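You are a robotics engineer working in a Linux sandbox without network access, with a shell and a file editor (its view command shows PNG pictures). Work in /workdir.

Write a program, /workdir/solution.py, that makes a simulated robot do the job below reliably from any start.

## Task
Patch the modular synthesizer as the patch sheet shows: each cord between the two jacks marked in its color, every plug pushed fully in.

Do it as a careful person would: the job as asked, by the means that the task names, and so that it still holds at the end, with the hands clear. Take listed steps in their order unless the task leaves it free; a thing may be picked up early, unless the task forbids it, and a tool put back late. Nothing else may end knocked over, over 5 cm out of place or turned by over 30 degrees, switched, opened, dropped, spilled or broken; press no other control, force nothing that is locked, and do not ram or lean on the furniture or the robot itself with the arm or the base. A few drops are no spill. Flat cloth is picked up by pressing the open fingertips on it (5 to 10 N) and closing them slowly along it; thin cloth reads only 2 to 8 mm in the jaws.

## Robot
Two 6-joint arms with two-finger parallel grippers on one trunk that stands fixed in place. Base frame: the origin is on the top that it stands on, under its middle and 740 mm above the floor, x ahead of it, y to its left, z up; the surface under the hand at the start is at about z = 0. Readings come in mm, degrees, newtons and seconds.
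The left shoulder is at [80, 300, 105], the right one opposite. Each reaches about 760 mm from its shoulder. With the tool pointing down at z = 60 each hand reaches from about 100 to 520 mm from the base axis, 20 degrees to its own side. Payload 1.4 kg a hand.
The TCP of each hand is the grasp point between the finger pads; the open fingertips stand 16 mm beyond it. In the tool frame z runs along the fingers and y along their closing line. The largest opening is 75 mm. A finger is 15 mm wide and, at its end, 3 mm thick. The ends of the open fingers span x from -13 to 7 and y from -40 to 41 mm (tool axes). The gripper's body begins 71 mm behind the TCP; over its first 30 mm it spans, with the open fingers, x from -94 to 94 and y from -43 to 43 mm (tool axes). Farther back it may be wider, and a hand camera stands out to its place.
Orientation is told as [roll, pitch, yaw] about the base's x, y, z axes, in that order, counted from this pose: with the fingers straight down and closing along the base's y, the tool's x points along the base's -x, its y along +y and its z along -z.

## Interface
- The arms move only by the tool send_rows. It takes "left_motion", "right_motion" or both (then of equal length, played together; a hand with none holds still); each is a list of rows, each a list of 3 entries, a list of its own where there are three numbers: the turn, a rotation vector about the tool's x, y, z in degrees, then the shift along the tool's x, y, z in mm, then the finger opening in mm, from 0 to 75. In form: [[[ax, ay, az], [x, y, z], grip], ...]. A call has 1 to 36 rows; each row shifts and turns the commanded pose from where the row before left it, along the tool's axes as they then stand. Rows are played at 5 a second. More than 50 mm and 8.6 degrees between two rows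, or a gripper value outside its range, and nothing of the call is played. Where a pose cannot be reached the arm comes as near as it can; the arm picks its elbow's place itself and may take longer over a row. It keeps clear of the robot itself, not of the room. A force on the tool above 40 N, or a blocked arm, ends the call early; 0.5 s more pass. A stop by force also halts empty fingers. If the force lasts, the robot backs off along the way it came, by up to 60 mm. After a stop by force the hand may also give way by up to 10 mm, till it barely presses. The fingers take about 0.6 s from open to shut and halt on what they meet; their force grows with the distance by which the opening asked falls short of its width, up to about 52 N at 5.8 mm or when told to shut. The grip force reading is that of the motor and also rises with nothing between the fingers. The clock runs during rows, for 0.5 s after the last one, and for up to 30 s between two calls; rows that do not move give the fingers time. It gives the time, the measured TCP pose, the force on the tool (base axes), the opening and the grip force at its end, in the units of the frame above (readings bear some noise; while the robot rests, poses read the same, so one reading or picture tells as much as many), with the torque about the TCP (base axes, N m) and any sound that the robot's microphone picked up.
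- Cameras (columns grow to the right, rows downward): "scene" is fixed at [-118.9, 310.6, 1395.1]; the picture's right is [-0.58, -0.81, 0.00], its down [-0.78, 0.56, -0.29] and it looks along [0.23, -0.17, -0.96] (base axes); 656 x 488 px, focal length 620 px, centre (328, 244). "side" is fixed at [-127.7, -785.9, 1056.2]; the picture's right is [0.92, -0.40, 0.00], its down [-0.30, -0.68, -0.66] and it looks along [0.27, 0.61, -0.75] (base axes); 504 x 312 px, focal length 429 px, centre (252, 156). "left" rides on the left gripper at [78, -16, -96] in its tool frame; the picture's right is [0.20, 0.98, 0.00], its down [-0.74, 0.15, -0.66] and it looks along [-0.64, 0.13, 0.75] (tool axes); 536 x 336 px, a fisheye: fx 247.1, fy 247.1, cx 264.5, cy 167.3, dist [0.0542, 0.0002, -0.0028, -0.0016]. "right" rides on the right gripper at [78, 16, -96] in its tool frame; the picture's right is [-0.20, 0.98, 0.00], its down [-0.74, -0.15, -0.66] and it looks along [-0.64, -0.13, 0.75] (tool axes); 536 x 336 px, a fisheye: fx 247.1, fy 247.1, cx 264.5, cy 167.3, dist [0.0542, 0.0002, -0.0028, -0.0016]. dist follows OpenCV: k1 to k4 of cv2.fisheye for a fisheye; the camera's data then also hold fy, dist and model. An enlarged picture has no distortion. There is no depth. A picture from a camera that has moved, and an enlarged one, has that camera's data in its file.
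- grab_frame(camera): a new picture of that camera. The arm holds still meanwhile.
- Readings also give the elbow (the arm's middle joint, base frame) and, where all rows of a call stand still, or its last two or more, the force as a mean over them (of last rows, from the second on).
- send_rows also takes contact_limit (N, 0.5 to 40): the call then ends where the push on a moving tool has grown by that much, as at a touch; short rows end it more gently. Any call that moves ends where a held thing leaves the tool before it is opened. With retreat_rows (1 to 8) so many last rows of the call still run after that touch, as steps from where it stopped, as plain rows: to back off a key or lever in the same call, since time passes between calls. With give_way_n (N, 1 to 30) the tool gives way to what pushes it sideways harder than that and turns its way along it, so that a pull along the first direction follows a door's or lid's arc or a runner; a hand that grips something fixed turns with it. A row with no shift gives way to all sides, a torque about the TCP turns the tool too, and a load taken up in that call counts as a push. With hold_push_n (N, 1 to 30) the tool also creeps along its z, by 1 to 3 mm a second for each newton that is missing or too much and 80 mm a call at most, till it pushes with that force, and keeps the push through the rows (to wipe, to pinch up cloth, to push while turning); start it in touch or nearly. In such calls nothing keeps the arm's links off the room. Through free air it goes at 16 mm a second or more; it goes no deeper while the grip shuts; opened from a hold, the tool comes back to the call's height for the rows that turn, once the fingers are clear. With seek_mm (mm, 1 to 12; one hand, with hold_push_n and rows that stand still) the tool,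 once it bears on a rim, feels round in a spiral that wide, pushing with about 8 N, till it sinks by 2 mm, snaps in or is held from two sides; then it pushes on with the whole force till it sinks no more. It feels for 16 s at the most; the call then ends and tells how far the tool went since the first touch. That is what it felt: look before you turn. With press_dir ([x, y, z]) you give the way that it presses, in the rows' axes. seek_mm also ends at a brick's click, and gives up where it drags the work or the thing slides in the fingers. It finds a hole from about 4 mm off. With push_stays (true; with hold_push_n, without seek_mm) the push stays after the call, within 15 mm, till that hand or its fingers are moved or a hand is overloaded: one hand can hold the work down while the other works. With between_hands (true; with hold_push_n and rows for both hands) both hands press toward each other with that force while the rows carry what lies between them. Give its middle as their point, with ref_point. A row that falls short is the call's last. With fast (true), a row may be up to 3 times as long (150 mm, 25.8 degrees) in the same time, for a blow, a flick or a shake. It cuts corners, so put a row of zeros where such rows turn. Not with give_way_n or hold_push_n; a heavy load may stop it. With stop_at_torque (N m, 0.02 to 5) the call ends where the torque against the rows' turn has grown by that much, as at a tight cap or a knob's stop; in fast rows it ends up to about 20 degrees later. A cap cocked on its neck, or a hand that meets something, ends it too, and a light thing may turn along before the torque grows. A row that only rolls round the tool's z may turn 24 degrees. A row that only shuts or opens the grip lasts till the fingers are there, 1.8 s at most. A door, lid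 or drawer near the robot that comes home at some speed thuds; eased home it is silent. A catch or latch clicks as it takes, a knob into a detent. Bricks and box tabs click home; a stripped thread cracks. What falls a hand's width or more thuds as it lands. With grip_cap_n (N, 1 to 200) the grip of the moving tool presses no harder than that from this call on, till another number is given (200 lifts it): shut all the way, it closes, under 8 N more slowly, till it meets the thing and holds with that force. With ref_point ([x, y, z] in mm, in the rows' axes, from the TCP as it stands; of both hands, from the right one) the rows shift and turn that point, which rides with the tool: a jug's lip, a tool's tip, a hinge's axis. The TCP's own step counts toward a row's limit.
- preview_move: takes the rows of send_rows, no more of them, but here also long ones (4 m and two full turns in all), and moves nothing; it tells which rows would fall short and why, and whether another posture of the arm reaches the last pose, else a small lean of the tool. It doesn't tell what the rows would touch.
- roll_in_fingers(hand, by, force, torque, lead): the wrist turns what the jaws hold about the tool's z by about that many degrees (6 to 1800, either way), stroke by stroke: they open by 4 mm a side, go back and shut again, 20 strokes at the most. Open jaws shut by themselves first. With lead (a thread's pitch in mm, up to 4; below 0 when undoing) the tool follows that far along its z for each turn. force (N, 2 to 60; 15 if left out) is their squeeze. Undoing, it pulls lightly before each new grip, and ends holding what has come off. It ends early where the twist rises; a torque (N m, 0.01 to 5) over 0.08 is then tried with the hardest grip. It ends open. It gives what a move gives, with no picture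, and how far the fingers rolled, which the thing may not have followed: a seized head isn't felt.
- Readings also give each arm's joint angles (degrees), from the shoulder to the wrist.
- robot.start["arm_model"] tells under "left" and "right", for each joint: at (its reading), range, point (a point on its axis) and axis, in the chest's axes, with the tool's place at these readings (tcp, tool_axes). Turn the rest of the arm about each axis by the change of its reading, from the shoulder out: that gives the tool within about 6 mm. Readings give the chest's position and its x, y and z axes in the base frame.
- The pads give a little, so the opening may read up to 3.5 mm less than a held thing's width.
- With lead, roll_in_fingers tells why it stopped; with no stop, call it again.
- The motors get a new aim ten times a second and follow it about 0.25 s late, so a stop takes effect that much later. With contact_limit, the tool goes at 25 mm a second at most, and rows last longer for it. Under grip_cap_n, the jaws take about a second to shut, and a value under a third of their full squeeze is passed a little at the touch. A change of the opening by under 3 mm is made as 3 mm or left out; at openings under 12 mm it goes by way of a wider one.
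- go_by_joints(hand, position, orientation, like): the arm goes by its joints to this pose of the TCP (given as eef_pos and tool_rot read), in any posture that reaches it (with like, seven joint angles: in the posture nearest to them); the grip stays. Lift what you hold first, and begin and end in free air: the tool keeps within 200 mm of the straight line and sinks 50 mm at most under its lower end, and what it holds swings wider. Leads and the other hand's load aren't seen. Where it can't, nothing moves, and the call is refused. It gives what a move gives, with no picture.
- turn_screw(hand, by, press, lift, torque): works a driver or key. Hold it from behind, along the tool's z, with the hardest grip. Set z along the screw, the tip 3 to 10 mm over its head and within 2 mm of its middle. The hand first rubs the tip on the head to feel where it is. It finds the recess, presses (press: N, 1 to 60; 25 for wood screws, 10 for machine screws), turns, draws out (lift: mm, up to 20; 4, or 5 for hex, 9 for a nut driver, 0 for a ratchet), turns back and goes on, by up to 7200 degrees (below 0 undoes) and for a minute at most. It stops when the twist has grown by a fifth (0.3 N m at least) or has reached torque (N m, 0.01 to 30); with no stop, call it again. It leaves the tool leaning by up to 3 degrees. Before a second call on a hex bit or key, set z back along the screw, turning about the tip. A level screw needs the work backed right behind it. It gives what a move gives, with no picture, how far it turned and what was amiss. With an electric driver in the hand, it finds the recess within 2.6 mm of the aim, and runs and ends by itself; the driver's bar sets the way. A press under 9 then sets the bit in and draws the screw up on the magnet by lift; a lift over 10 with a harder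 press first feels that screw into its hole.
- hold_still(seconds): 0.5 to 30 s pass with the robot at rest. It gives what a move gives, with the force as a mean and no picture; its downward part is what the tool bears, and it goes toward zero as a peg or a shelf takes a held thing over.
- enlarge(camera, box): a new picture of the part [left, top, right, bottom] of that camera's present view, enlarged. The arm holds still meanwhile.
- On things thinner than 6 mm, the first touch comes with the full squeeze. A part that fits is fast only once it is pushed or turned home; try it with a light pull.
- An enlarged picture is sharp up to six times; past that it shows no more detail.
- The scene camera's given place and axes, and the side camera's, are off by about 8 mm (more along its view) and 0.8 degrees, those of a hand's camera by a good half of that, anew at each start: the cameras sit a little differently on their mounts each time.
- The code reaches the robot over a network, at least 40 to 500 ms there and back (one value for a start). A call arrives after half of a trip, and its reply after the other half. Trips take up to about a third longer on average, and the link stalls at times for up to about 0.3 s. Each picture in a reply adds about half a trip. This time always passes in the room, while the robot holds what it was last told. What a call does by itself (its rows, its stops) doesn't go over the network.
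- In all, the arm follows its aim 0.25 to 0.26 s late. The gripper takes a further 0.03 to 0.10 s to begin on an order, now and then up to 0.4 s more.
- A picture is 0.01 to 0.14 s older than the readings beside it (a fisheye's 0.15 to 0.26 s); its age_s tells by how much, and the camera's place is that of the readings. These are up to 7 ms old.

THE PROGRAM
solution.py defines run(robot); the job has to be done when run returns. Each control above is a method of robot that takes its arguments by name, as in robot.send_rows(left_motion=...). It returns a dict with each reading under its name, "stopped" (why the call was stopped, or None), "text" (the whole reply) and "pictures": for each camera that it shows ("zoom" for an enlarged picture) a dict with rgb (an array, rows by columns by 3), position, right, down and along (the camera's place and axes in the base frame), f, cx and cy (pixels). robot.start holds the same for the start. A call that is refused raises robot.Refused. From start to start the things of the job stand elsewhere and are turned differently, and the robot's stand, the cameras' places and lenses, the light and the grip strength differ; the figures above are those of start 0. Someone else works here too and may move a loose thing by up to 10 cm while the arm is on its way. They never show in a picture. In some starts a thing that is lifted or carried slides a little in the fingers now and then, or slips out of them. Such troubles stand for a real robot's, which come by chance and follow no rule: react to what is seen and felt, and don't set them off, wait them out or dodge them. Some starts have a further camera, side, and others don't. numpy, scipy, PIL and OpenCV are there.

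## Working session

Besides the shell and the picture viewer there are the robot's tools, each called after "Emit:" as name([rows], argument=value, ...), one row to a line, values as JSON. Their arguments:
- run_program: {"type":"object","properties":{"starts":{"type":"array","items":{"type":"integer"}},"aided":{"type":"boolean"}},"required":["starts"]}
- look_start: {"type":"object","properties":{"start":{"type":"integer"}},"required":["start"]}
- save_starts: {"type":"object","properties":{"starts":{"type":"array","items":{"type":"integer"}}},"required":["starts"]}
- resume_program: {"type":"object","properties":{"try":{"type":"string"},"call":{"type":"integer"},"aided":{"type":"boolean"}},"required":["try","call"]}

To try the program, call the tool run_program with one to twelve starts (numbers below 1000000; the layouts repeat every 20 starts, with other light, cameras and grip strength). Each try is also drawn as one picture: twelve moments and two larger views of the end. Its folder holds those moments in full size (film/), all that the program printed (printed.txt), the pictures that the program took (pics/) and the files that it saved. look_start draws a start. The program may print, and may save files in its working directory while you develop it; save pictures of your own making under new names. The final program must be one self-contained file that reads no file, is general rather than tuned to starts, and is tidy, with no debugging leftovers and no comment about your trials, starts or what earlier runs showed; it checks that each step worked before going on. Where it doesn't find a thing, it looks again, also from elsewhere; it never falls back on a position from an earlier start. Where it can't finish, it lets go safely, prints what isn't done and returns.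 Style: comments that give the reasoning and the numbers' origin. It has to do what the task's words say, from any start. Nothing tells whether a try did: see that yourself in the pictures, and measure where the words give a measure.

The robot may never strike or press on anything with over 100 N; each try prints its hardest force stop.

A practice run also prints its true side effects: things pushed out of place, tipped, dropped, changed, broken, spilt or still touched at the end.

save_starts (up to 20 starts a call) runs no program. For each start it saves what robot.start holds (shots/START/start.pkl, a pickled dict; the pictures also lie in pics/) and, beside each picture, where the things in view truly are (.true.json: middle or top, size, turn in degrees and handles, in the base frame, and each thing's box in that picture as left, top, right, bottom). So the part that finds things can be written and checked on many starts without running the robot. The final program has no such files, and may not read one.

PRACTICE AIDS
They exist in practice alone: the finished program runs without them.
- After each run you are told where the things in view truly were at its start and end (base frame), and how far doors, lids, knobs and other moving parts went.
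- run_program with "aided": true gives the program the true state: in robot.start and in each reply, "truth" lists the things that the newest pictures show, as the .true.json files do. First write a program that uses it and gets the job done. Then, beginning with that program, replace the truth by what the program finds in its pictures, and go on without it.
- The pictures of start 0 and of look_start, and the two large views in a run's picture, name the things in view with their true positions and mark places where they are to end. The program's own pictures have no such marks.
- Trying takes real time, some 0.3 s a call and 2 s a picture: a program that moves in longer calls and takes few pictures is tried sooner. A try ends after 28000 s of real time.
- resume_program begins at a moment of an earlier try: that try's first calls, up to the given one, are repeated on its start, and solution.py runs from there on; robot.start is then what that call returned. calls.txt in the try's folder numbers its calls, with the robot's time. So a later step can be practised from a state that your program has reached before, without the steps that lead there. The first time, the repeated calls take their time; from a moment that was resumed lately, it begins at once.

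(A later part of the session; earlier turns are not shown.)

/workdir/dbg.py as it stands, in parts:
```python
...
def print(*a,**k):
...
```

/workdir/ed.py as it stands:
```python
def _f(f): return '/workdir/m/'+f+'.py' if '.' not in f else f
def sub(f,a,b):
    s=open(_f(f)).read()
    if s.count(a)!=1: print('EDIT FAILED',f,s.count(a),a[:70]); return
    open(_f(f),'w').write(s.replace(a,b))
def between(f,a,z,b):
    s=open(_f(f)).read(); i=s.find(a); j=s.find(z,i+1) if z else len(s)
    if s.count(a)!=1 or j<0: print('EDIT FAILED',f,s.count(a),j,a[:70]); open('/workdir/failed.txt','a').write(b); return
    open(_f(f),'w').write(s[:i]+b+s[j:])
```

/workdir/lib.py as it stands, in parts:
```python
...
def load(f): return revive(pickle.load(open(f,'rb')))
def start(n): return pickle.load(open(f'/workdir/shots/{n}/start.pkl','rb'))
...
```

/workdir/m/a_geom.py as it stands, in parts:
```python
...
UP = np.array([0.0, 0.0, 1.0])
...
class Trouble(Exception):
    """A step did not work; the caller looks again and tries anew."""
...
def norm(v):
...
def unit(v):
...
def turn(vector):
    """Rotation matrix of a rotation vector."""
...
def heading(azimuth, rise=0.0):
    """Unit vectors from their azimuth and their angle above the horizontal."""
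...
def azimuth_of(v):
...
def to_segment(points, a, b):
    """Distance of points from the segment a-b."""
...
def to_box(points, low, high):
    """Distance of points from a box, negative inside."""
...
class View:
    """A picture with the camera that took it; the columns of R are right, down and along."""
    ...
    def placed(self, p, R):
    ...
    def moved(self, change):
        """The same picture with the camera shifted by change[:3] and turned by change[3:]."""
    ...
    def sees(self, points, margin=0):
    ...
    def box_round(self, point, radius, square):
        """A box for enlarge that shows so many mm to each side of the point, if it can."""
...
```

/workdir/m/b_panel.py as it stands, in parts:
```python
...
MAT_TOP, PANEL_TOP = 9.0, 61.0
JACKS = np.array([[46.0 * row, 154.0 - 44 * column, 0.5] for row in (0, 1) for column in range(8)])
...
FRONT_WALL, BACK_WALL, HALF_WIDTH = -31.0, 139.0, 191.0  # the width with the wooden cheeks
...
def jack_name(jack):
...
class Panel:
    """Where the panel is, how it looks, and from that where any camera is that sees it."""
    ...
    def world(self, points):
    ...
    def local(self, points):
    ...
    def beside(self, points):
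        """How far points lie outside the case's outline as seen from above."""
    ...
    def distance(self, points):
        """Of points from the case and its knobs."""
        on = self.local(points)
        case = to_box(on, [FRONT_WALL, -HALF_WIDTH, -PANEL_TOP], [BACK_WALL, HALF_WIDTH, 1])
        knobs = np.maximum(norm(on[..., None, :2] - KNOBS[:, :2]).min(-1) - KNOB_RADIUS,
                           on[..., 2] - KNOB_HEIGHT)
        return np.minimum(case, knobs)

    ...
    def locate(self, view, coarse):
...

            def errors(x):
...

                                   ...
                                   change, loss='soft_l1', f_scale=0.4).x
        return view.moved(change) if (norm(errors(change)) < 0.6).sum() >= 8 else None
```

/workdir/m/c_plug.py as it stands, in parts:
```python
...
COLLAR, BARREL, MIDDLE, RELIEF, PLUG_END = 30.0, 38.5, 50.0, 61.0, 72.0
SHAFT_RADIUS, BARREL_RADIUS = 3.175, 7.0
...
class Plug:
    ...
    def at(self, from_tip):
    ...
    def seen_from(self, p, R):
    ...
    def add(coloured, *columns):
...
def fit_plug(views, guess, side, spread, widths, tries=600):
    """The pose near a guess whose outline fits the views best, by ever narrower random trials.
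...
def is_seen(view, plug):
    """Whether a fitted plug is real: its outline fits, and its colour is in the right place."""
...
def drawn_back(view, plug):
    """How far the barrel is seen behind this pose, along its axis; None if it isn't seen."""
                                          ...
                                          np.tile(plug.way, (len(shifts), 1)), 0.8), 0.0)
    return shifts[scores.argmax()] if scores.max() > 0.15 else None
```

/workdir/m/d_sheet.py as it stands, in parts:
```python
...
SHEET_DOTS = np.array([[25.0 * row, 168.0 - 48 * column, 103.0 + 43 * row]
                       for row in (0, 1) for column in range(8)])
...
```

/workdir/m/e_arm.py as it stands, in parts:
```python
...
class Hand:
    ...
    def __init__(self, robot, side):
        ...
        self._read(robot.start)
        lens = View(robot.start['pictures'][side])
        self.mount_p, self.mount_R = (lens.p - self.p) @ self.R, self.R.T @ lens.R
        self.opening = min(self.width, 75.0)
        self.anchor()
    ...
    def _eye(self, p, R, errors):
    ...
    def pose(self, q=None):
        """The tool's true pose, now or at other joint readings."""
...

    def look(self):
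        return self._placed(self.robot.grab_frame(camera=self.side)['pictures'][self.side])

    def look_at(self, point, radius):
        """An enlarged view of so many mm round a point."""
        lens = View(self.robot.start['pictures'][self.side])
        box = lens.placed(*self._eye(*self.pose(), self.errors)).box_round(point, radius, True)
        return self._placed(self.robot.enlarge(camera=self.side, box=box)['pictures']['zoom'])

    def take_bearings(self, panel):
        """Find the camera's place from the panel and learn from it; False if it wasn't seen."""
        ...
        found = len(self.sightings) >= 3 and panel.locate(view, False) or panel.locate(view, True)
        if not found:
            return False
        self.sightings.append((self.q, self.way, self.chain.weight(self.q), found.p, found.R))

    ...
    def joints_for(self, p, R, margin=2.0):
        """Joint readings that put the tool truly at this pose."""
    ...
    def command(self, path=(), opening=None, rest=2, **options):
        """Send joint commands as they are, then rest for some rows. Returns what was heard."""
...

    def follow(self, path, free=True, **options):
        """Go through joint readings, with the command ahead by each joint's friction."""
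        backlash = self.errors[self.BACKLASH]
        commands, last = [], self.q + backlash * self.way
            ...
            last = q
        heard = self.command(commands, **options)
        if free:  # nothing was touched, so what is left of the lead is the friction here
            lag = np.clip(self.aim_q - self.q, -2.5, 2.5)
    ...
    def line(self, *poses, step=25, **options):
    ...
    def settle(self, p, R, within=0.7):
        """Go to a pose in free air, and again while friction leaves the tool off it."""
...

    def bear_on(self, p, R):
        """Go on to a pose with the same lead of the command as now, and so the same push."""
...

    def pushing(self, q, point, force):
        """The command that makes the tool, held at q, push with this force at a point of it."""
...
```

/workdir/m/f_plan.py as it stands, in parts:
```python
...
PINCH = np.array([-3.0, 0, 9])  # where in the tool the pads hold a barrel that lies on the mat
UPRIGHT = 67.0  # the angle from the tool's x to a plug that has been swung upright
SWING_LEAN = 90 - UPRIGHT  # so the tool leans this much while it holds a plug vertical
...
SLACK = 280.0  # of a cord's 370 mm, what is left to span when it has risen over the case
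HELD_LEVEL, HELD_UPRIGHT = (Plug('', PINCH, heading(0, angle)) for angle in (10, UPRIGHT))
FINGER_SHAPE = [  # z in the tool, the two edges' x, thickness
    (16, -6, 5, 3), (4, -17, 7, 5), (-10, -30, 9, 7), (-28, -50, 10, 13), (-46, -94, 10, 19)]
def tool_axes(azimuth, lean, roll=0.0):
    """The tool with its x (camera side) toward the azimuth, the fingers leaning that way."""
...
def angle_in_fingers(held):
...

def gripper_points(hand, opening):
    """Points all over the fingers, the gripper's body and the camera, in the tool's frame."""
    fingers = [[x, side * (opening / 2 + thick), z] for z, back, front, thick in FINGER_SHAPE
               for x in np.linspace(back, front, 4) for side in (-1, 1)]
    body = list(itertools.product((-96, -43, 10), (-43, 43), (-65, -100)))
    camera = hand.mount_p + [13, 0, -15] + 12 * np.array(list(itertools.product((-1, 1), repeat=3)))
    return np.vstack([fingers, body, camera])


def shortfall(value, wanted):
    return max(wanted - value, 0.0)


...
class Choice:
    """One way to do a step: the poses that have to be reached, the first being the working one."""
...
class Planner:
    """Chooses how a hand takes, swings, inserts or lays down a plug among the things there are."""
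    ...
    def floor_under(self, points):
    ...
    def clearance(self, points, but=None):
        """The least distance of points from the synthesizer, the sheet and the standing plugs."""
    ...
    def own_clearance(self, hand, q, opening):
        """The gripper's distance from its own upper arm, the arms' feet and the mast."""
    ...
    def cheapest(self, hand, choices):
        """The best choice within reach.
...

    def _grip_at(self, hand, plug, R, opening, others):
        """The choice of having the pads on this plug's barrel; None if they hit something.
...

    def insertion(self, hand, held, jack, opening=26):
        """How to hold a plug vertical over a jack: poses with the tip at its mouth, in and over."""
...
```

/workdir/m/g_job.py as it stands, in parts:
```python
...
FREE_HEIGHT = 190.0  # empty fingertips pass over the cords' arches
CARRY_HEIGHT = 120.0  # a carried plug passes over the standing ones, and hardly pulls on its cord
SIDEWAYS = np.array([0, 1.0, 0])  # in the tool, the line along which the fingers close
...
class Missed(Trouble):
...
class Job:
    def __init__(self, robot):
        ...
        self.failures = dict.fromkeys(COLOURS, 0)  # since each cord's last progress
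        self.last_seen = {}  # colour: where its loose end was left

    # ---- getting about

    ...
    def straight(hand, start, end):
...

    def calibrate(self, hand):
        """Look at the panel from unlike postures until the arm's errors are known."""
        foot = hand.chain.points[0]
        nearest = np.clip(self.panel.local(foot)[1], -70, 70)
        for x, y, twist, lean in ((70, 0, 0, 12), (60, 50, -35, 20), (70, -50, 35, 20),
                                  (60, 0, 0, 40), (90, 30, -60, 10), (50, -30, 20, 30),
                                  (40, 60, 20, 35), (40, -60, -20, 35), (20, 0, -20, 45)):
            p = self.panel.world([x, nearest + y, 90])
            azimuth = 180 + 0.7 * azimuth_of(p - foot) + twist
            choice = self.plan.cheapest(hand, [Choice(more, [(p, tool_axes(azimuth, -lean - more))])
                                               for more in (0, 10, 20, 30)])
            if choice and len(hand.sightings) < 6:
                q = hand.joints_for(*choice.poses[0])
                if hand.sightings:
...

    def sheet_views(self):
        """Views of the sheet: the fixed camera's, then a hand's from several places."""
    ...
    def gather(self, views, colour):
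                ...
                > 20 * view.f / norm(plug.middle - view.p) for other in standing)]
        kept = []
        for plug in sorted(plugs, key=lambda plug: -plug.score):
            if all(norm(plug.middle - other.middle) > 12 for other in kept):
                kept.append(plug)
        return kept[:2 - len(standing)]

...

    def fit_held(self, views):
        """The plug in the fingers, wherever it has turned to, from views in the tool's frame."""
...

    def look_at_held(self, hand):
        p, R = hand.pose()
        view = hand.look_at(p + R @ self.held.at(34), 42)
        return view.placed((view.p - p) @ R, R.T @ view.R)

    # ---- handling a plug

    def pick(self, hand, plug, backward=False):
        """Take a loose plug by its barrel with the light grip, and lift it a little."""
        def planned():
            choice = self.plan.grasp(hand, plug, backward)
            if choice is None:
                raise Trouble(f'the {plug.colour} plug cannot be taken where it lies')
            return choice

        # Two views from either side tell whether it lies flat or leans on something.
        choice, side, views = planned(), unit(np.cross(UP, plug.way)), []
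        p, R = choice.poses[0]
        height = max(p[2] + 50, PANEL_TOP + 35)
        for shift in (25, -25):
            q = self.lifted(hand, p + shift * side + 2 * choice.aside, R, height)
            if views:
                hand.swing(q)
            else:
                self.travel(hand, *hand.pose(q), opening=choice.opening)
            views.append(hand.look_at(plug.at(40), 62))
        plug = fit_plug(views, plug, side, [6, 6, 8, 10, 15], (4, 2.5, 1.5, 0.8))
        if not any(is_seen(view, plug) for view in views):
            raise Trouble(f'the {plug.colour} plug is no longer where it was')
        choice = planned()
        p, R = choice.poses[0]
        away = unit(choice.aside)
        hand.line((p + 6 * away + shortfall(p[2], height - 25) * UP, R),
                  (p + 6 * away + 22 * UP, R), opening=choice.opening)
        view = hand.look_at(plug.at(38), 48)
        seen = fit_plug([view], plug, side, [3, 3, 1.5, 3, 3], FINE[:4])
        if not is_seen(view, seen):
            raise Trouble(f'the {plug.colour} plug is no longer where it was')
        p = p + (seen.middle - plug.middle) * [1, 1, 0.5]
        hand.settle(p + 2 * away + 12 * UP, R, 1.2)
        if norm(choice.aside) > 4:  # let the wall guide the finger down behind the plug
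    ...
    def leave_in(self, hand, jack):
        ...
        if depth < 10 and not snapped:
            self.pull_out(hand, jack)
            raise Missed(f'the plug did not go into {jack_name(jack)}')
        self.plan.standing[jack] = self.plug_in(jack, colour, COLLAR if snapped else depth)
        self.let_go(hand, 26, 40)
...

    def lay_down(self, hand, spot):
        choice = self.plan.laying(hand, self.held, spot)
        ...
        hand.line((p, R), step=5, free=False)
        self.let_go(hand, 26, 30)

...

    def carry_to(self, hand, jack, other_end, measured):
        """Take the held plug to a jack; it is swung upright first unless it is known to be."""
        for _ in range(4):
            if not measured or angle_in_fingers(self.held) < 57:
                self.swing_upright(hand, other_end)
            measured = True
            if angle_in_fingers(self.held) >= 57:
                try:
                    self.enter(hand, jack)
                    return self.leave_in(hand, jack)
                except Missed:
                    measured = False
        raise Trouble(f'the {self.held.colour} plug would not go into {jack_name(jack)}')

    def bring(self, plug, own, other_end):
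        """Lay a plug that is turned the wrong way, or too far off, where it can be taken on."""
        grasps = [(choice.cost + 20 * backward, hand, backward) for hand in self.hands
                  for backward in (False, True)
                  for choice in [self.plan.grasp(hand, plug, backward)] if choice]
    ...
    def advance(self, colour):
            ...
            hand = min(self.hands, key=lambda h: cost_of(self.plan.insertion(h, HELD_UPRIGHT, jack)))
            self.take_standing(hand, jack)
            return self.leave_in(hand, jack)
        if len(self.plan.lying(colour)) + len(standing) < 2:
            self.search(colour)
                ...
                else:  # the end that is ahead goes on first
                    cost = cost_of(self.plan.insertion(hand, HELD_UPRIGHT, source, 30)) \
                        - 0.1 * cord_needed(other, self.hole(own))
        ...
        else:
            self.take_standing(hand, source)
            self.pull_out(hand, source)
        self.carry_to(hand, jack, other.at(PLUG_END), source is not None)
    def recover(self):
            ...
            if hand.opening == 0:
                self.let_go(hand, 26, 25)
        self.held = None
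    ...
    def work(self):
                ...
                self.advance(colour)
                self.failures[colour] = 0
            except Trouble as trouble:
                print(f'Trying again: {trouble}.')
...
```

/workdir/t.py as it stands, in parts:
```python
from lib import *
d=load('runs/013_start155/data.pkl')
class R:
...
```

View /workdir/v/a.png

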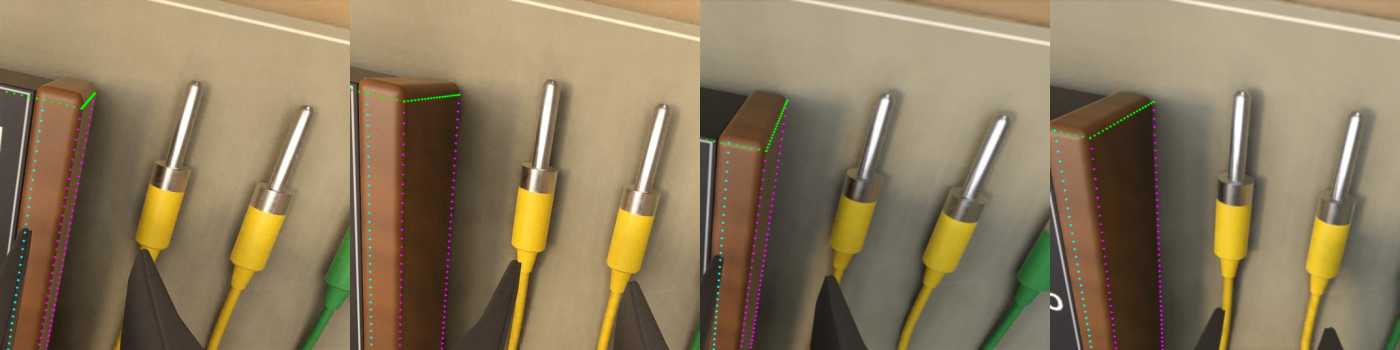

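```bash
cd /workdir; mkdir -p old/m019; cp m/*.py old/m019/; cat > e1.py <<'E'
from ed import *
# ---- panel
sub('b_panel',"""        knobs = np.maximum(""","""        cheeks = to_box(np.stack([on[..., 0], np.abs(on[..., 1]), on[..., 2]], -1),
                        [FRONT_WALL - 2, HALF_WIDTH - 14, -PANEL_TOP], [BACK_WALL + 2, HALF_WIDTH, 4])
        knobs = np.maximum(""")
sub('b_panel',"return np.minimum(case, knobs)","return np.min([case, cheeks, knobs], 0)")
sub('b_panel',"Of points from the case and its knobs.","Of points from the case, its cheeks and its knobs.")
sub('b_panel',"""        return view.moved(change) if (norm(errors(change)) < 0.6).sum() >= 8 else None
""","""        # Marks along a single line would leave the camera free to swing round it.
        good = self.local(points[norm(errors(change)) < 0.6])
        return view.moved(change) if len(good) >= 8 and good[:, :2].std(0).min() > 12 else None
""")
sub('c_plug',"shifts[scores.argmax()] if scores.max() > 0.15 else None","shifts[scores.argmax()] if scores.max() > 0.12 else None")
# ---- arm
sub('e_arm',"""    def look(self):
""","""    def eye_at(self, p, R):
        \"\"\"The hand camera as it will stand with the tool at this pose.\"\"\"
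        return self.lens.placed(*self._eye(p, R, self.errors))

    def look(self):
""")
sub('e_arm',"""        lens = View(self.robot.start['pictures'][self.side])
        box = lens.placed(*self._eye(*self.pose(), self.errors)).box_round(point, radius, True)
""","""        box = self.eye_at(*self.pose()).box_round(point, radius, True)
""")
sub('e_arm',"""        lens = View(robot.start['pictures'][side])
        self.mount_p, self.mount_R = (lens.p - self.p) @ self.R, self.R.T @ lens.R
""","""        self.lens = View(robot.start['pictures'][side])
        self.mount_p, self.mount_R = (self.lens.p - self.p) @ self.R, self.R.T @ self.lens.R
""")
sub('e_arm',"""        if not found:
            return False
""","""        # Once the arm is known, a surprise of a centimetre means that labels were mistaken.
        if not found or len(self.sightings) >= 6 and norm(found.p - view.p) > 10:
            return False
""")
sub('e_arm',"""    def follow(self, path, free=True, **options):
        \"\"\"Go through joint readings, with the command ahead by each joint's friction.\"\"\"
""","""    def follow(self, path, free=True, push=None, **options):
        \"\"\"Go through joint readings, with the command ahead by each joint's friction.

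        With push (a point of the tool and a force), it is also ahead by what that force takes.
        \"\"\"
""")
sub('e_arm',"""        heard = self.command(commands, **options)
        if free:""","""        if push:
            commands = [self.pushing(q, *push) for q in commands]
        heard = self.command(commands, **options)
        if free:""")
between('e_arm','    def bear_on(','    def pushing(','')
# ---- planner
between('f_plan','def gripper_points(','def shortfall(','''def gripper_points(hand, opening):
    """Points all over the gripper in the tool's frame: 8 on the fingertips first, 8 on the camera last."""
    levels = np.concatenate([np.linspace(a, b, 3)[:2] for a, b in zip(FINGER_SHAPE, FINGER_SHAPE[1:])]
                            + [FINGER_SHAPE[-1:]])
    fingers = [[x, side * (opening / 2 + thick), z] for z, back, front, thick in levels
               for x in np.linspace(back, front, 4 if z > -10 else 7) for side in (-1, 1)]
    body = list(itertools.product(np.linspace(-96, 10, 7), (-43, 0, 43), (-65, -100)))
    camera = hand.mount_p + [13, 0, -15] + 12 * np.array(list(itertools.product((-1, 1), repeat=3)))
    return np.vstack([fingers, body, camera])


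''')
between('f_plan','    def _grip_at(','    def insertion(','''    def viewpoints(self, hand):
        """Joints from which the hand camera sees much of the panel, each unlike those before."""
        foot, found = hand.chain.points[0], []
        for x, y, twist, lean in itertools.product((0, 35, 70), range(-140, 141, 35),
                                                   (-50, -25, 0, 25, 50), (0, -12, -24)):
            p = self.panel.world([x, y, 95])
            R = tool_axes(180 + 0.7 * azimuth_of(p - foot) + twist, lean)
            eye, marks = hand.eye_at(p, R), self.panel.world(Panel.MARKS)
            count = (eye.sees(marks, 35) & (norm(marks - eye.p) < 290)).sum()
            try:
                q = hand.joints_for(p, R, 10)
            except Unreachable:
                continue
            if count >= 18 and q[2] > 45 and self.own_clearance(hand, q, 30) > 55:
                found.append((count, q))
        left, chosen = [q for _, q in sorted(found, key=lambda pair: -pair[0])], []
        while left and len(chosen) < 10:
            chosen.append(left.pop(0))
            # The last joint's errors turn the camera only a little, so its spread counts less.
            left.sort(key=lambda q: -norm((q - chosen) * [1, 1, 1, 1, 1, 0.4]).min())
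        return chosen

    def _grip_at(self, hand, plug, R, opening, others):
        """The choice of having the pads on this plug's barrel; None if they hit something.

        Beside a wall the hand stands off the middle, so that one finger slides down the wall and
        wedges the plug away from it.
        """
        p = plug.middle - R @ PINCH
        shape = gripper_points(hand, opening)
        points = p + shape @ R.T
        on_panel = self.panel.beside(plug.middle) < 0
        floor = PANEL_TOP + 1 if on_panel else self.floor_under(plug.middle)
        lift = max(floor - points[:8, 2].min(), 0)
        if lift > 5 or points[shape[:, 2] < -40, 2].min() + lift < floor + 12:
            return None
        p, points = p + lift * UP, points + lift * UP
        away = unit(R[:, 1] * [1, 1, 0])
        away *= np.sign(np.diff(self.panel.distance(plug.middle + np.outer([-1, 1], away))))
        for aside in (0,) if on_panel else (0, 3, 6, 9):
            gap = self.clearance(points[points[:, 2] > floor + 6 * on_panel - 1] + aside * away)
            if gap > (0 if on_panel or aside == 9 else 3):
                break
        else:
            return None
        nudge = min([to_segment(points, *other.at([0, PLUG_END])).min() for other in others
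                     if norm(other.middle - plug.middle) > 10], default=99) - BARREL_RADIUS
        cost = (2 * shortfall(gap, 10) + 3 * aside + shortfall(nudge, 4) + 2 * max(lift - 1.5, 0)
                + (28 - opening) / 2)
        p = p + aside * away
        return Choice(cost, [(p, R), (p + 25 * UP, R)], opening, aside * away)

    def grasp(self, hand, plug, backward=False):
        """How to take a plug: camera side toward its tip, or toward its cord if backward.

        The more the fingers lean toward the tip, the less the plug has to be swung. Beside a wall
        the hand is set askew, so that its body clears; the closing pads turn the plug into line.
        """
        steep = abs(plug.way[2]) > 0.9  # then it can be taken from any side
        liked = -SWING_LEAN if steep else 0 if backward else 24
        skews = range(0, 360, 20) if steep else (0, -15, 15)
        rolls = (0,) if steep or self.panel.distance(plug.middle) > 60 else (0, -10, 10, -20, 20, -30, 30)
        choices = []
        for skew, lean, roll, opening in itertools.product(
                skews, (24, 16, 8, 0, -12, -24), rolls, (28, 22)):
            way = turn(skew * UP) @ plug.way
            R = tool_axes(azimuth_of(way) + 180 * backward, lean, roll)
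            R = turn(np.degrees(np.cross(R[:, 1], -way * (R[:, 1] @ way)))) @ R
            choice = self._grip_at(hand, plug, R, opening, self.loose)
            if choice and (steep or opening - 14 > 0.6 * abs(skew)):
                choice.cost += 0.4 * abs(lean - liked) + 0.25 * abs(roll) + 2 * (skew != 0)
                choices.append(choice)
        return self.cheapest(hand, choices)

    def swing(self, hand, held, other_end):
        """Where to swing a plug upright: poses along the arc, then one to see it against the mat.

        The tip goes down behind the back wall and stays there while the hand comes up over it.
        A plug that meets the wall too flat would jam there, so the tool leans more at first.
        """
        angle, reach, choices = angle_in_fingers(held), norm((held.at(0) - PINCH)[::2]), []
        for y, slant, lean in itertools.product(range(-168, 169, 21), (0, -10, 10, -20, 20),
                                                (SWING_LEAN, 30, 37)):
            azimuth = azimuth_of(-self.panel.R[:, 0]) + slant
            tip, R = self.panel.world([BACK_WALL + 2, y, -21]), tool_axes(azimuth, -lean)
            first, poses = (tip - R @ held.at(0) - R @ PINCH * 0, R), []
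            dip = np.degrees(np.arcsin(unit(R @ (PINCH - held.at(0)))[2]))
            # The tip should slide up the wall early, where friction then helps it turn, and down
            # at the end, which presses the plug deeper between the pads. The plug also creeps
            # back in them by about 5 mm, so the arc goes on past the vertical.
            for t, rise in ((0.3, 4), (0.65, 4), (1, 1)):
                R = tool_axes(azimuth, -lean + t * (lean - SWING_LEAN))
                pinch = tip + rise * UP - reach * heading(azimuth, -dip - t * (96 - dip))
                poses.append((pinch - R @ PINCH, R))
            points = first[0] + gripper_points(hand, 14) @ first[1].T
            # Cords arch about 50 mm over their plugs, and the camera should stay out of them.
            arches = [norm(points[-8:].mean(0) - self.panel.world(JACKS[jack] + [25, 0, 70]))
                      for jack in self.standing]
            cost = (0.15 * abs(slant) + 0.1 * shortfall(min(arches, default=99), 90)
                    + 0.1 * shortfall(200, norm((tip - other_end)[:2]))
                    + 0.6 * shortfall(angle + lean, 52) + 0.05 * lean)
            if self.clearance(points) > 6:
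                look = poses[-1][0] - 16 * heading(azimuth) + 40 * UP, R
                choices.append(Choice(cost, [first, *poses, look]))
        return self.cheapest(hand, choices)

''')
sub('f_plan'," - R @ PINCH * 0","")
sub('f_plan',"heading(0, angle)) for angle in (10, UPRIGHT))","heading(0, angle)) for angle in (22, UPRIGHT))")
sub('f_plan',"""UPRIGHT = 67.0""","""DEEP_PINCH = np.array([-3.0, 0, 6])  # and where they can hold one that stands in a jack
UPRIGHT = 67.0""")
# ---- job
sub('g_job',"CARRY_HEIGHT = 120.0  # a carried plug passes over the standing ones, and hardly pulls on its cord",
"CARRY_HEIGHT = 145.0  # a carried plug passes over most of them, and hardly pulls on its own cord")
between('g_job','    def calibrate(','    def sheet_views(','''    def calibrate(self, hand):
        """Look at the panel from unlike postures until the arm's errors are known."""
        for q in self.plan.viewpoints(hand):
            if hand.sightings:
                hand.swing((hand.q + q) / 2 + [0, 0, -8, 0, 0, 0], q)
            else:
                self.travel(hand, *hand.pose(q), opening=28)
            if hand.take_bearings(self.panel) and len(hand.sightings) == 6:
                break
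        if len(hand.sightings) < 3:
            raise Trouble(f'the {hand.side} camera did not find the panel')

''')
between('g_job','    def fit_held(','    def lay_down(','''    def look_at_held(self, hand):
        p, R = hand.pose()
        view = hand.look_at(p + R @ self.held.at(34), 44)
        return view.placed((view.p - p) @ R, R.T @ view.R)

    def measure_held(self, hand, views, angles):
        """Find the plug in the fingers, from views in the tool's frame and guesses of its angle."""
        colour, middle = self.held.colour, self.held.middle * [1, 0, 1]
        # The flat pads leave it free only in their own plane.
        fits = [fit_plug(views, Plug(colour, middle, heading(0, angle)), SIDEWAYS,
                         [5, 1, 3, 0.7, 8], FINE) for angle in angles]
        plug = max(fits, key=lambda fit: fit.score)
        if not 11 < hand.width < 15 or plug.score < 0.14:
            raise Trouble(f'the {colour} plug is not in the fingers as it should be')
        self.held = plug

    def standing_proud(self, hand, jack):
        """How far the plug in a jack is seen to stand out from home; None if it isn't seen."""
        home = self.plug_in(jack, self.plan.standing[jack].colour)
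        proud = drawn_back(hand.look_at(home.middle + 5 * UP, 42), home)
        if proud is not None:
            self.plan.standing[jack] = self.plug_in(jack, home.colour, COLLAR - proud)
        return proud

    # ---- handling a plug

    def pick(self, hand, plug, backward=False):
        """Take a loose plug by its barrel with the light grip, and lift it a little."""
        def planned():
            choice = self.plan.grasp(hand, plug, backward)
            if choice is None:
                raise Trouble(f'the {plug.colour} plug cannot be taken where it lies')
            return choice

        def confirmed(views, spread, widths):
            fit = fit_plug(views, plug, side, spread, widths)
            if not any(is_seen(view, fit) for view in views):
                self.empty_places.append(plug)
                raise Trouble(f'the {plug.colour} plug is not where it was seen')
            return fit

        # Two views from either side tell whether it lies flat or leans on something.
        choice, side, views = planned(), unit(np.cross(UP, plug.way)), []
        p, R = choice.poses[0]
        height = max(p[2] + 50, PANEL_TOP + 35)
        for shift in (25, -25):
            q = self.lifted(hand, p + shift * side + 2 * choice.aside, R, height)
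            if views:
                hand.swing(q)
            else:
                self.travel(hand, *hand.pose(q), opening=choice.opening)
            views.append(hand.look_at(plug.at(40), 62))
        plug = confirmed(views, [6, 6, 8, 10, 15], (4, 2.5, 1.5, 0.8))
        choice = planned()
        p, R = choice.poses[0]
        away = unit(choice.aside)
        hand.line((p + 6 * away + shortfall(p[2], height - 15) * UP, R),
                  (p + 6 * away + 22 * UP, R), opening=choice.opening)
        seen = confirmed([hand.look_at(plug.at(38), 48)], [3, 3, 1.5, 3, 3], FINE[:4])
        p = p + (seen.middle - plug.middle) * [1, 1, 0.5]
        hand.settle(p + 2 * away + 12 * UP, R, 1.2)
        if norm(choice.aside) > 4:  # let the wall guide the finger down behind the plug
            p = p - 4 * away - 2 * UP
            hand.line((p + 14 * UP, R), step=4, free=False)
        for again in (True, False):
            hand.line((p - 2.5 * UP, R), step=7, free=False)  # the fingertips just touch down
            hand.command(opening=0, rest=8, grip_cap_n=LIGHT_GRIP)
            self.held = Plug(plug.colour, PINCH, unit(seen.way @ R * [1, 0, 1]))
            hand.line((p + 12 * away + 25 * UP, R), free=False)
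            self.measure_held(hand, [self.look_at_held(hand)], [angle_in_fingers(self.held)])
            off = (self.held.middle - PINCH) * [1, 0, 1]
            if not again or off[2] < 4.5 and abs(off[0]) < 6:
                break
            # Held by the very fingertips, a plug would turn out of them when it is swung.
            p = p + 12 * away
            hand.line((p, R), step=7, free=False)
            hand.command(opening=24, rest=3)
            self.held, p, away = None, p + R @ off, 0 * away

    def swing_upright(self, hand, other_end):
        """Turn the plug between the pads against the back wall, grip it hard and measure it."""
        choice = self.plan.swing(hand, self.held, other_end)
        if choice is None:
            raise Trouble('the back wall is out of reach')
        (p, R), *arc, (look, _) = choice.poses
        toward, angle = unit(R[:, 0] * [1, 1, 0]), angle_in_fingers(self.held)
        if angle < UPRIGHT - 5:
            self.travel(hand, p - 12 * toward, R)
            hand.command(rest=1, grip_cap_n=LIGHT_GRIP)
            hand.settle(p - 3 * toward, R, 1.5)
            # Turning the plug takes about half the grip's force, which bends the soft wrist by
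            # a centimetre. Push harder until the hand has truly come over the tip.
            force = 0.5 * LIGHT_GRIP
            hand.line(*arc, step=5, free=False, push=(PINCH, force * toward))
            p, R = arc[-1]
            for _ in range(3):
                short = (p - hand.pose()[0]) @ toward
                if short < 2:
                    break
                force += 0.3 * short
                hand.line((p, R), step=4, free=False, push=(PINCH, force * toward))
            hand.line((look - 36 * UP, R), free=False)
            hand.command(rest=4, grip_cap_n=FULL_GRIP)
            self.held = Plug(self.held.colour, self.held.middle + [-4, 0, 3], HELD_UPRIGHT.way)
        else:
            R = arc[-1][1]
            self.travel(hand, look - 20 * UP, R, grip_cap_n=FULL_GRIP)
        views = []
        for height in (-20, 0):
            hand.line((look + height * UP, R))
            views.append(self.look_at_held(hand))
        self.measure_held(hand, views, (UPRIGHT, 45, 15))

    def enter(self, hand, jack):
        """Set the upright plug into a jack, as far as it goes without force, and open the fingers."""
        choice = self.plan.insertion(hand, self.held, jack)
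        if choice is None:
            raise Trouble(f'{jack_name(jack)} is out of reach')
        p, R = choice.poses[0]
        self.travel(hand, p + 16 * UP, R)
        hand.take_bearings(self.panel)
        slid = drawn_back(self.look_at_held(hand), self.held) or 0
        if abs(slid) > 2:
            raise Missed('the plug has slid in the fingers')
        ahead, aside = unit(R[:, 0] * [1, 1, 0]), R[:, 1]
        if len(self.plan.standing) > 1:
            # Sweep cords away from the jack with the shaft, or the collar would clamp them.
            circle = heading(azimuth_of(ahead) + np.arange(0, 361, 45))
            hand.line((p + 3 * UP, R), *[(p + 2.5 * UP + 17 * way, R) for way in circle],
                      (p + 5 * UP, R), step=15, free=False, rest=0)
        # The camera judges least well how far the tip is from it, so try that way first.
        for shift in (0, 2.5 * ahead, -2.5 * ahead, 2.5 * aside, -2.5 * aside, 5 * ahead,
                      -5 * ahead):
            hand.settle(p + shift + 4 * UP, R)
            hand.line((p + shift - 15 * UP, R), step=5, free=False)
            if hand.pose()[0][2] < p[2] - 6:
                self.push(hand, self.held.at(0), 4, 8, 11, 14)
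                hand.command(np.linspace(hand.aim_q, hand.q, 3)[1:])
                if hand.pose()[0][2] < p[2] - 11:
                    break
            hand.line((p + shift + 6 * UP, R), step=8, free=False)
        else:
            raise Missed(f'the plug did not enter {jack_name(jack)}')
        self.plan.standing[jack] = self.plug_in(jack, self.held.colour, p[2] - hand.pose()[0][2])
        self.held = None
        hand.command(opening=26, rest=4)
        self.standing_proud(hand, jack)

    @staticmethod
    def push(hand, tip, *forces):
        """Push a plug straight down; True if it was heard to snap in.

        A command that merely lies below the plug would bend the soft wrist and jam the shaft,
        so each joint is given the very torque of a vertical push.
        """
        return 'snap' in hand.command([hand.pushing(hand.q, tip, -force * UP) for force in forces])

    def grip_standing(self, hand, jack):
        """Close the open fingers deep on a plug that stands between them; returns how it is held."""
        plug, R = self.plan.standing[jack], hand.pose()[1]
        R = turn(np.degrees(np.cross(R[:, 1], -UP * R[2, 1]))) @ R
        hand.settle(plug.middle - R @ DEEP_PINCH, R, 1.0)
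        hand.command(opening=0, rest=6, grip_cap_n=FULL_GRIP)
        if not 11 < hand.width < 14.5:
            if hand.width < 3:
                del self.plan.standing[jack]
                self.seated.discard(jack)
            raise Trouble(f'the {plug.colour} plug in {jack_name(jack)} was not gripped')
        return plug.seen_from(*hand.pose())

    def push_home(self, hand, jack):
        """Grip the plug anew, so that nothing strains it sideways, push it home and check it."""
        tip = self.grip_standing(hand, jack).at(0)
        snapped = self.push(hand, tip, 6, 12, 17, 21, 24, 27) or self.push(hand, tip, 27, 30, 33)
        if snapped:
            self.push(hand, tip, 22)
        hand.command(np.linspace(hand.aim_q, hand.q, 4)[1:])
        self.let_go(hand, 35)
        hand.take_bearings(self.panel)
        proud = self.standing_proud(hand, jack)
        if not (snapped if proud is None else proud < (2.5 if snapped else 1.2)):
            raise Trouble(f'the plug is not home in {jack_name(jack)}')
        self.seated.add(jack)

    def pull_out(self, hand, jack):
        """Take a plug out of the jack it stands in, held as if it had been swung upright."""
        choice = self.plan.insertion(hand, HELD_UPRIGHT, jack, 28)
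        if choice is None:
            raise Trouble(f'{jack_name(jack)} is out of reach')
        R = choice.poses[0][1]
        p, ahead = self.plan.standing[jack].middle - R @ DEEP_PINCH, unit(R[:, 0] * [1, 1, 0])
        # Coming down in front of the plug, the fingers brush its cord back and don't pinch it.
        self.travel(hand, p + 14 * ahead + 35 * UP, R, opening=28)
        hand.take_bearings(self.panel)
        self.standing_proud(hand, jack)
        hand.line((p + 14 * ahead + 8 * UP, R), step=12)
        self.held = self.grip_standing(hand, jack)
        p, R = hand.pose()
        depth = PANEL_TOP - self.plan.standing.pop(jack).at(0)[2]
        self.seated.discard(jack)
        for force in (0, 8, 16, 24):
            hand.line((p + (depth + 10) * UP, R), step=7, free=False,
                      push=(self.held.at(0), force * UP))
            if hand.pose()[0][2] > p[2] + depth:
                return
        self.plan.standing[jack], self.held = self.plug_in(jack, self.held.colour, depth), None
        raise Trouble(f'the plug did not come out of {jack_name(jack)}')

    def let_go(self, hand, up):
        hand.command(opening=26, rest=4, grip_cap_n=FULL_GRIP)
        self.held = None
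        p, R = hand.pose()
        hand.follow(self.straight(hand, hand.q, self.lifted(hand, p, R, p[2] + up)), free=False)

''')
sub('g_job',"self.let_go(hand, 26, 30)","self.let_go(hand, 30)")
sub('g_job',"self.let_go(hand, 26, 25)","self.let_go(hand, 25)")
between('g_job','    def carry_to(','    def bring(','''    def carry_to(self, hand, jack, other_end, measured):
        """Take the held plug to a jack; it is swung upright first unless it is known to be."""
        colour = self.held.colour
        for _ in range(5):
            if not measured:
                self.swing_upright(hand, other_end)
            measured = False
            if angle_in_fingers(self.held) >= UPRIGHT - 11:
                try:
                    self.enter(hand, jack)
                except Missed:
                    continue
                if jack in self.patch[colour]:
                    self.push_home(hand, jack)
                return
        raise Trouble(f'the {colour} plug would not go into {jack_name(jack)}')

''')
sub('g_job',"""            self.take_standing(hand, jack)
            return self.leave_in(hand, jack)
""","""            self.pull_out(hand, jack)
            return self.carry_to(hand, jack, self.hole(jack), True)
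""")
sub('g_job',"""            self.take_standing(hand, source)
""","")
sub('g_job',"HELD_UPRIGHT, source, 30)","HELD_UPRIGHT, source, 28)")
sub('g_job',"""        self.last_seen = {}  # colour: where its loose end was left
""","""        self.last_seen = {}  # colour: where its loose end was left
        self.empty_places = []  # plugs that were sighted, but weren't there at a closer look
""")
sub('g_job',"""        kept = []
        for plug in sorted(plugs, key=lambda plug: -plug.score):
""","""        kept = []
        for plug in sorted(plugs, key=lambda plug: -plug.score + 0.06 * sum(
                other.colour == colour and norm(other.middle - plug.middle) < 15
                for other in self.empty_places)):
""")
sub('g_job',"""                self.failures[colour] = 0
""","""                self.failures[colour], self.empty_places = 0, []
""")
E
python3 e1.py
cat > t3.py <<'E'
from lib import *
d=load('runs/013_start155/data.pkl')
class R:
    class Refused(Exception): pass
    def go_by_joints(s,**k): raise s.Refused()
    def preview_move(s,**k): return dict(text='')
for yc,x0 in((66,236),(230,205),(66,205),(230,275)):
    r=R(); r.start=start(0); job=Job(r); pan=d['pan']; pan.o=np.array([x0,yc,61.]); pan.R=np.eye(3); job.panel=pan
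    pl=Planner(pan,job.hands,pan.world(SHEET_DOTS+[350,0,-61]))
    for h in job.hands:
        t=time.time(); qs=pl.viewpoints(h); print(x0,yc,h.side,len(qs),'%.1fs'%(time.time()-t),*[str(np.r_[pan.local(h.pose(q)[0])[:2],q[[0,3,4,5]]].round().astype(int).tolist()).replace(' ','') for q in qs[:6]])
    Y=dict(blue=(425,385),green=(345,305),yellow=(265,225),purple=(-225,-265),red=(-305,-345),orange=(-385,-425))
    pl.loose=[Plug(c,pan.world([10,y,-45]),heading(180,-2)) for c in Y for y in Y[c]]
    o=[]
    for p in pl.loose:
        h=job.hands[int(pan.local(p.middle)[1]<0)]; c=pl.grasp(h,p)
        if c is None: o.append('none'); continue
        Rm=c.poses[0][1]; s=pl.swing(h,Plug('',PINCH,unit(p.way@Rm*[1,0,1])),p.middle)
        o.append('%.0f:l%.0f az%.0f r%.0f o%d'%(c.cost,np.degrees(np.arcsin(Rm[2,0])),azimuth_of(Rm[:,0])%360,np.degrees(np.arcsin(Rm[2,1])),c.opening)+(' >y%.0f az%.0f l%.0f'%(pan.local(s.poses[3][0])[1],azimuth_of(s.poses[0][1][:,0])%360,np.degrees(np.arcsin(s.poses[0][1][2,0]))) if s else ' noswing'))
    print('   ',' | '.join(o[::-1][:8]))
E
python3 t3.py
```

```text
236 66 left 10 0.5s [0,-35,56,75,98,40] [0,105,31,68,73,-42] [0,105,41,68,105,38] [35,35,44,74,83,-35] [35,140,24,72,91,7] [35,0,49,58,96,14]
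236 66 right 10 0.5s [0,-70,58,77,98,41] [0,-140,54,59,97,16] [0,35,64,68,78,-30] [35,-140,48,74,83,-34] [35,35,65,76,107,44] [0,-35,62,59,87,-6]
    0:l24 az180 r0 o28 >y-168 az180 l-30 | 0:l24 az180 r0 o28 >y-168 az180 l-30 | 0:l24 az180 r0 o28 >y-168 az180 l-30 | 0:l24 az180 r0 o28 >y-168 az180 l-30 | 0:l24 az180 r0 o28 >y-168 az180 l-30 | 8:l24 az170 r10 o28 >y-168 az180 l-30 | 8:l24 az190 r-10 o28 >y84 az180 l-30 | 0:l24 az180 r0 o28 >y126 az180 l-30
205 230 left 10 0.5s [0,-70,43,76,97,36] [35,105,-19,76,69,-59] [0,70,6,74,102,28] [0,-35,30,73,73,-43] [70,0,19,73,86,-19] [35,-140,55,74,113,68]
205 230 right 7 0.4s [0,-105,74,77,108,46] [0,-140,68,65,78,-29] [35,-140,67,64,98,19] [35,-105,68,69,99,20] [0,-105,71,65,88,-4] [35,-140,68,73,107,45]
    0:l24 az180 r0 o28 >y-168 az180 l-30 | 0:l24 az180 r0 o28 >y-168 az180 l-30 | 0:l24 az180 r0 o28 >y-168 az180 l-30 | 0:l24 az180 r0 o28 >y-168 az180 l-30 | 0:l24 az180 r0 o28 >y-168 az180 l-30 | 8:l24 az170 r10 o28 >y-168 az180 l-30 | 8:l24 az195 r-0 o28 >y84 az180 l-30 | 0:l24 az180 r0 o28 >y126 az180 l-30
205 66 left 10 0.5s [0,0,57,74,98,41] [0,105,36,70,74,-40] [0,140,39,72,105,38] [70,-35,52,75,83,-33] [0,0,57,59,87,-8] [35,-70,64,77,113,70]
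205 66 right 10 0.5s [0,-35,66,75,94,19] [0,-140,59,60,98,18] [35,-140,52,73,83,-33] [0,35,68,66,78,-29] [35,35,68,74,107,45] [0,-35,68,60,99,20]
    5:l24 az195 r-0 o28 >y-168 az180 l-30 | 7:l24 az180 r0 o28 >y-168 az180 l-30 | 2:l24 az165 r0 o28 >y-168 az180 l-30 | 0:l24 az180 r0 o28 >y-168 az180 l-30 | 0:l24 az180 r0 o28 >y-168 az180 l-30 | 8:l24 az170 r10 o28 >y-168 az180 l-30 | 10:l24 az195 r-0 o28 >y84 az180 l-30 | 7:l24 az180 r0 o28 >y126 az180 l-30
275 230 left 10 0.5s [0,-35,26,72,92,7] [0,140,-24,73,69,-59] [35,-140,44,73,112,64] [0,105,-10,63,89,-3] [0,0,13,69,72,-47] [0,35,15,73,110,57]
275 230 right 5 0.4s [0,-140,64,75,107,43] [0,-105,63,70,87,-6] [0,-140,62,66,98,18] [0,-105,64,72,98,18] [35,-140,58,69,97,17]
    1:l24 az180 r0 o28 noswing | 2:l24 az165 r0 o28 noswing | 2:l24 az165 r0 o28 noswing | 2:l24 az165 r0 o28 noswing | 3:l24 az165 r0 o28 noswing | 8:l24 az170 r10 o28 noswing | 13:l16 az192 r-10 o28 >y84 az180 l-37 | 3:l16 az180 r-0 o28 >y126 az180 l-37
```

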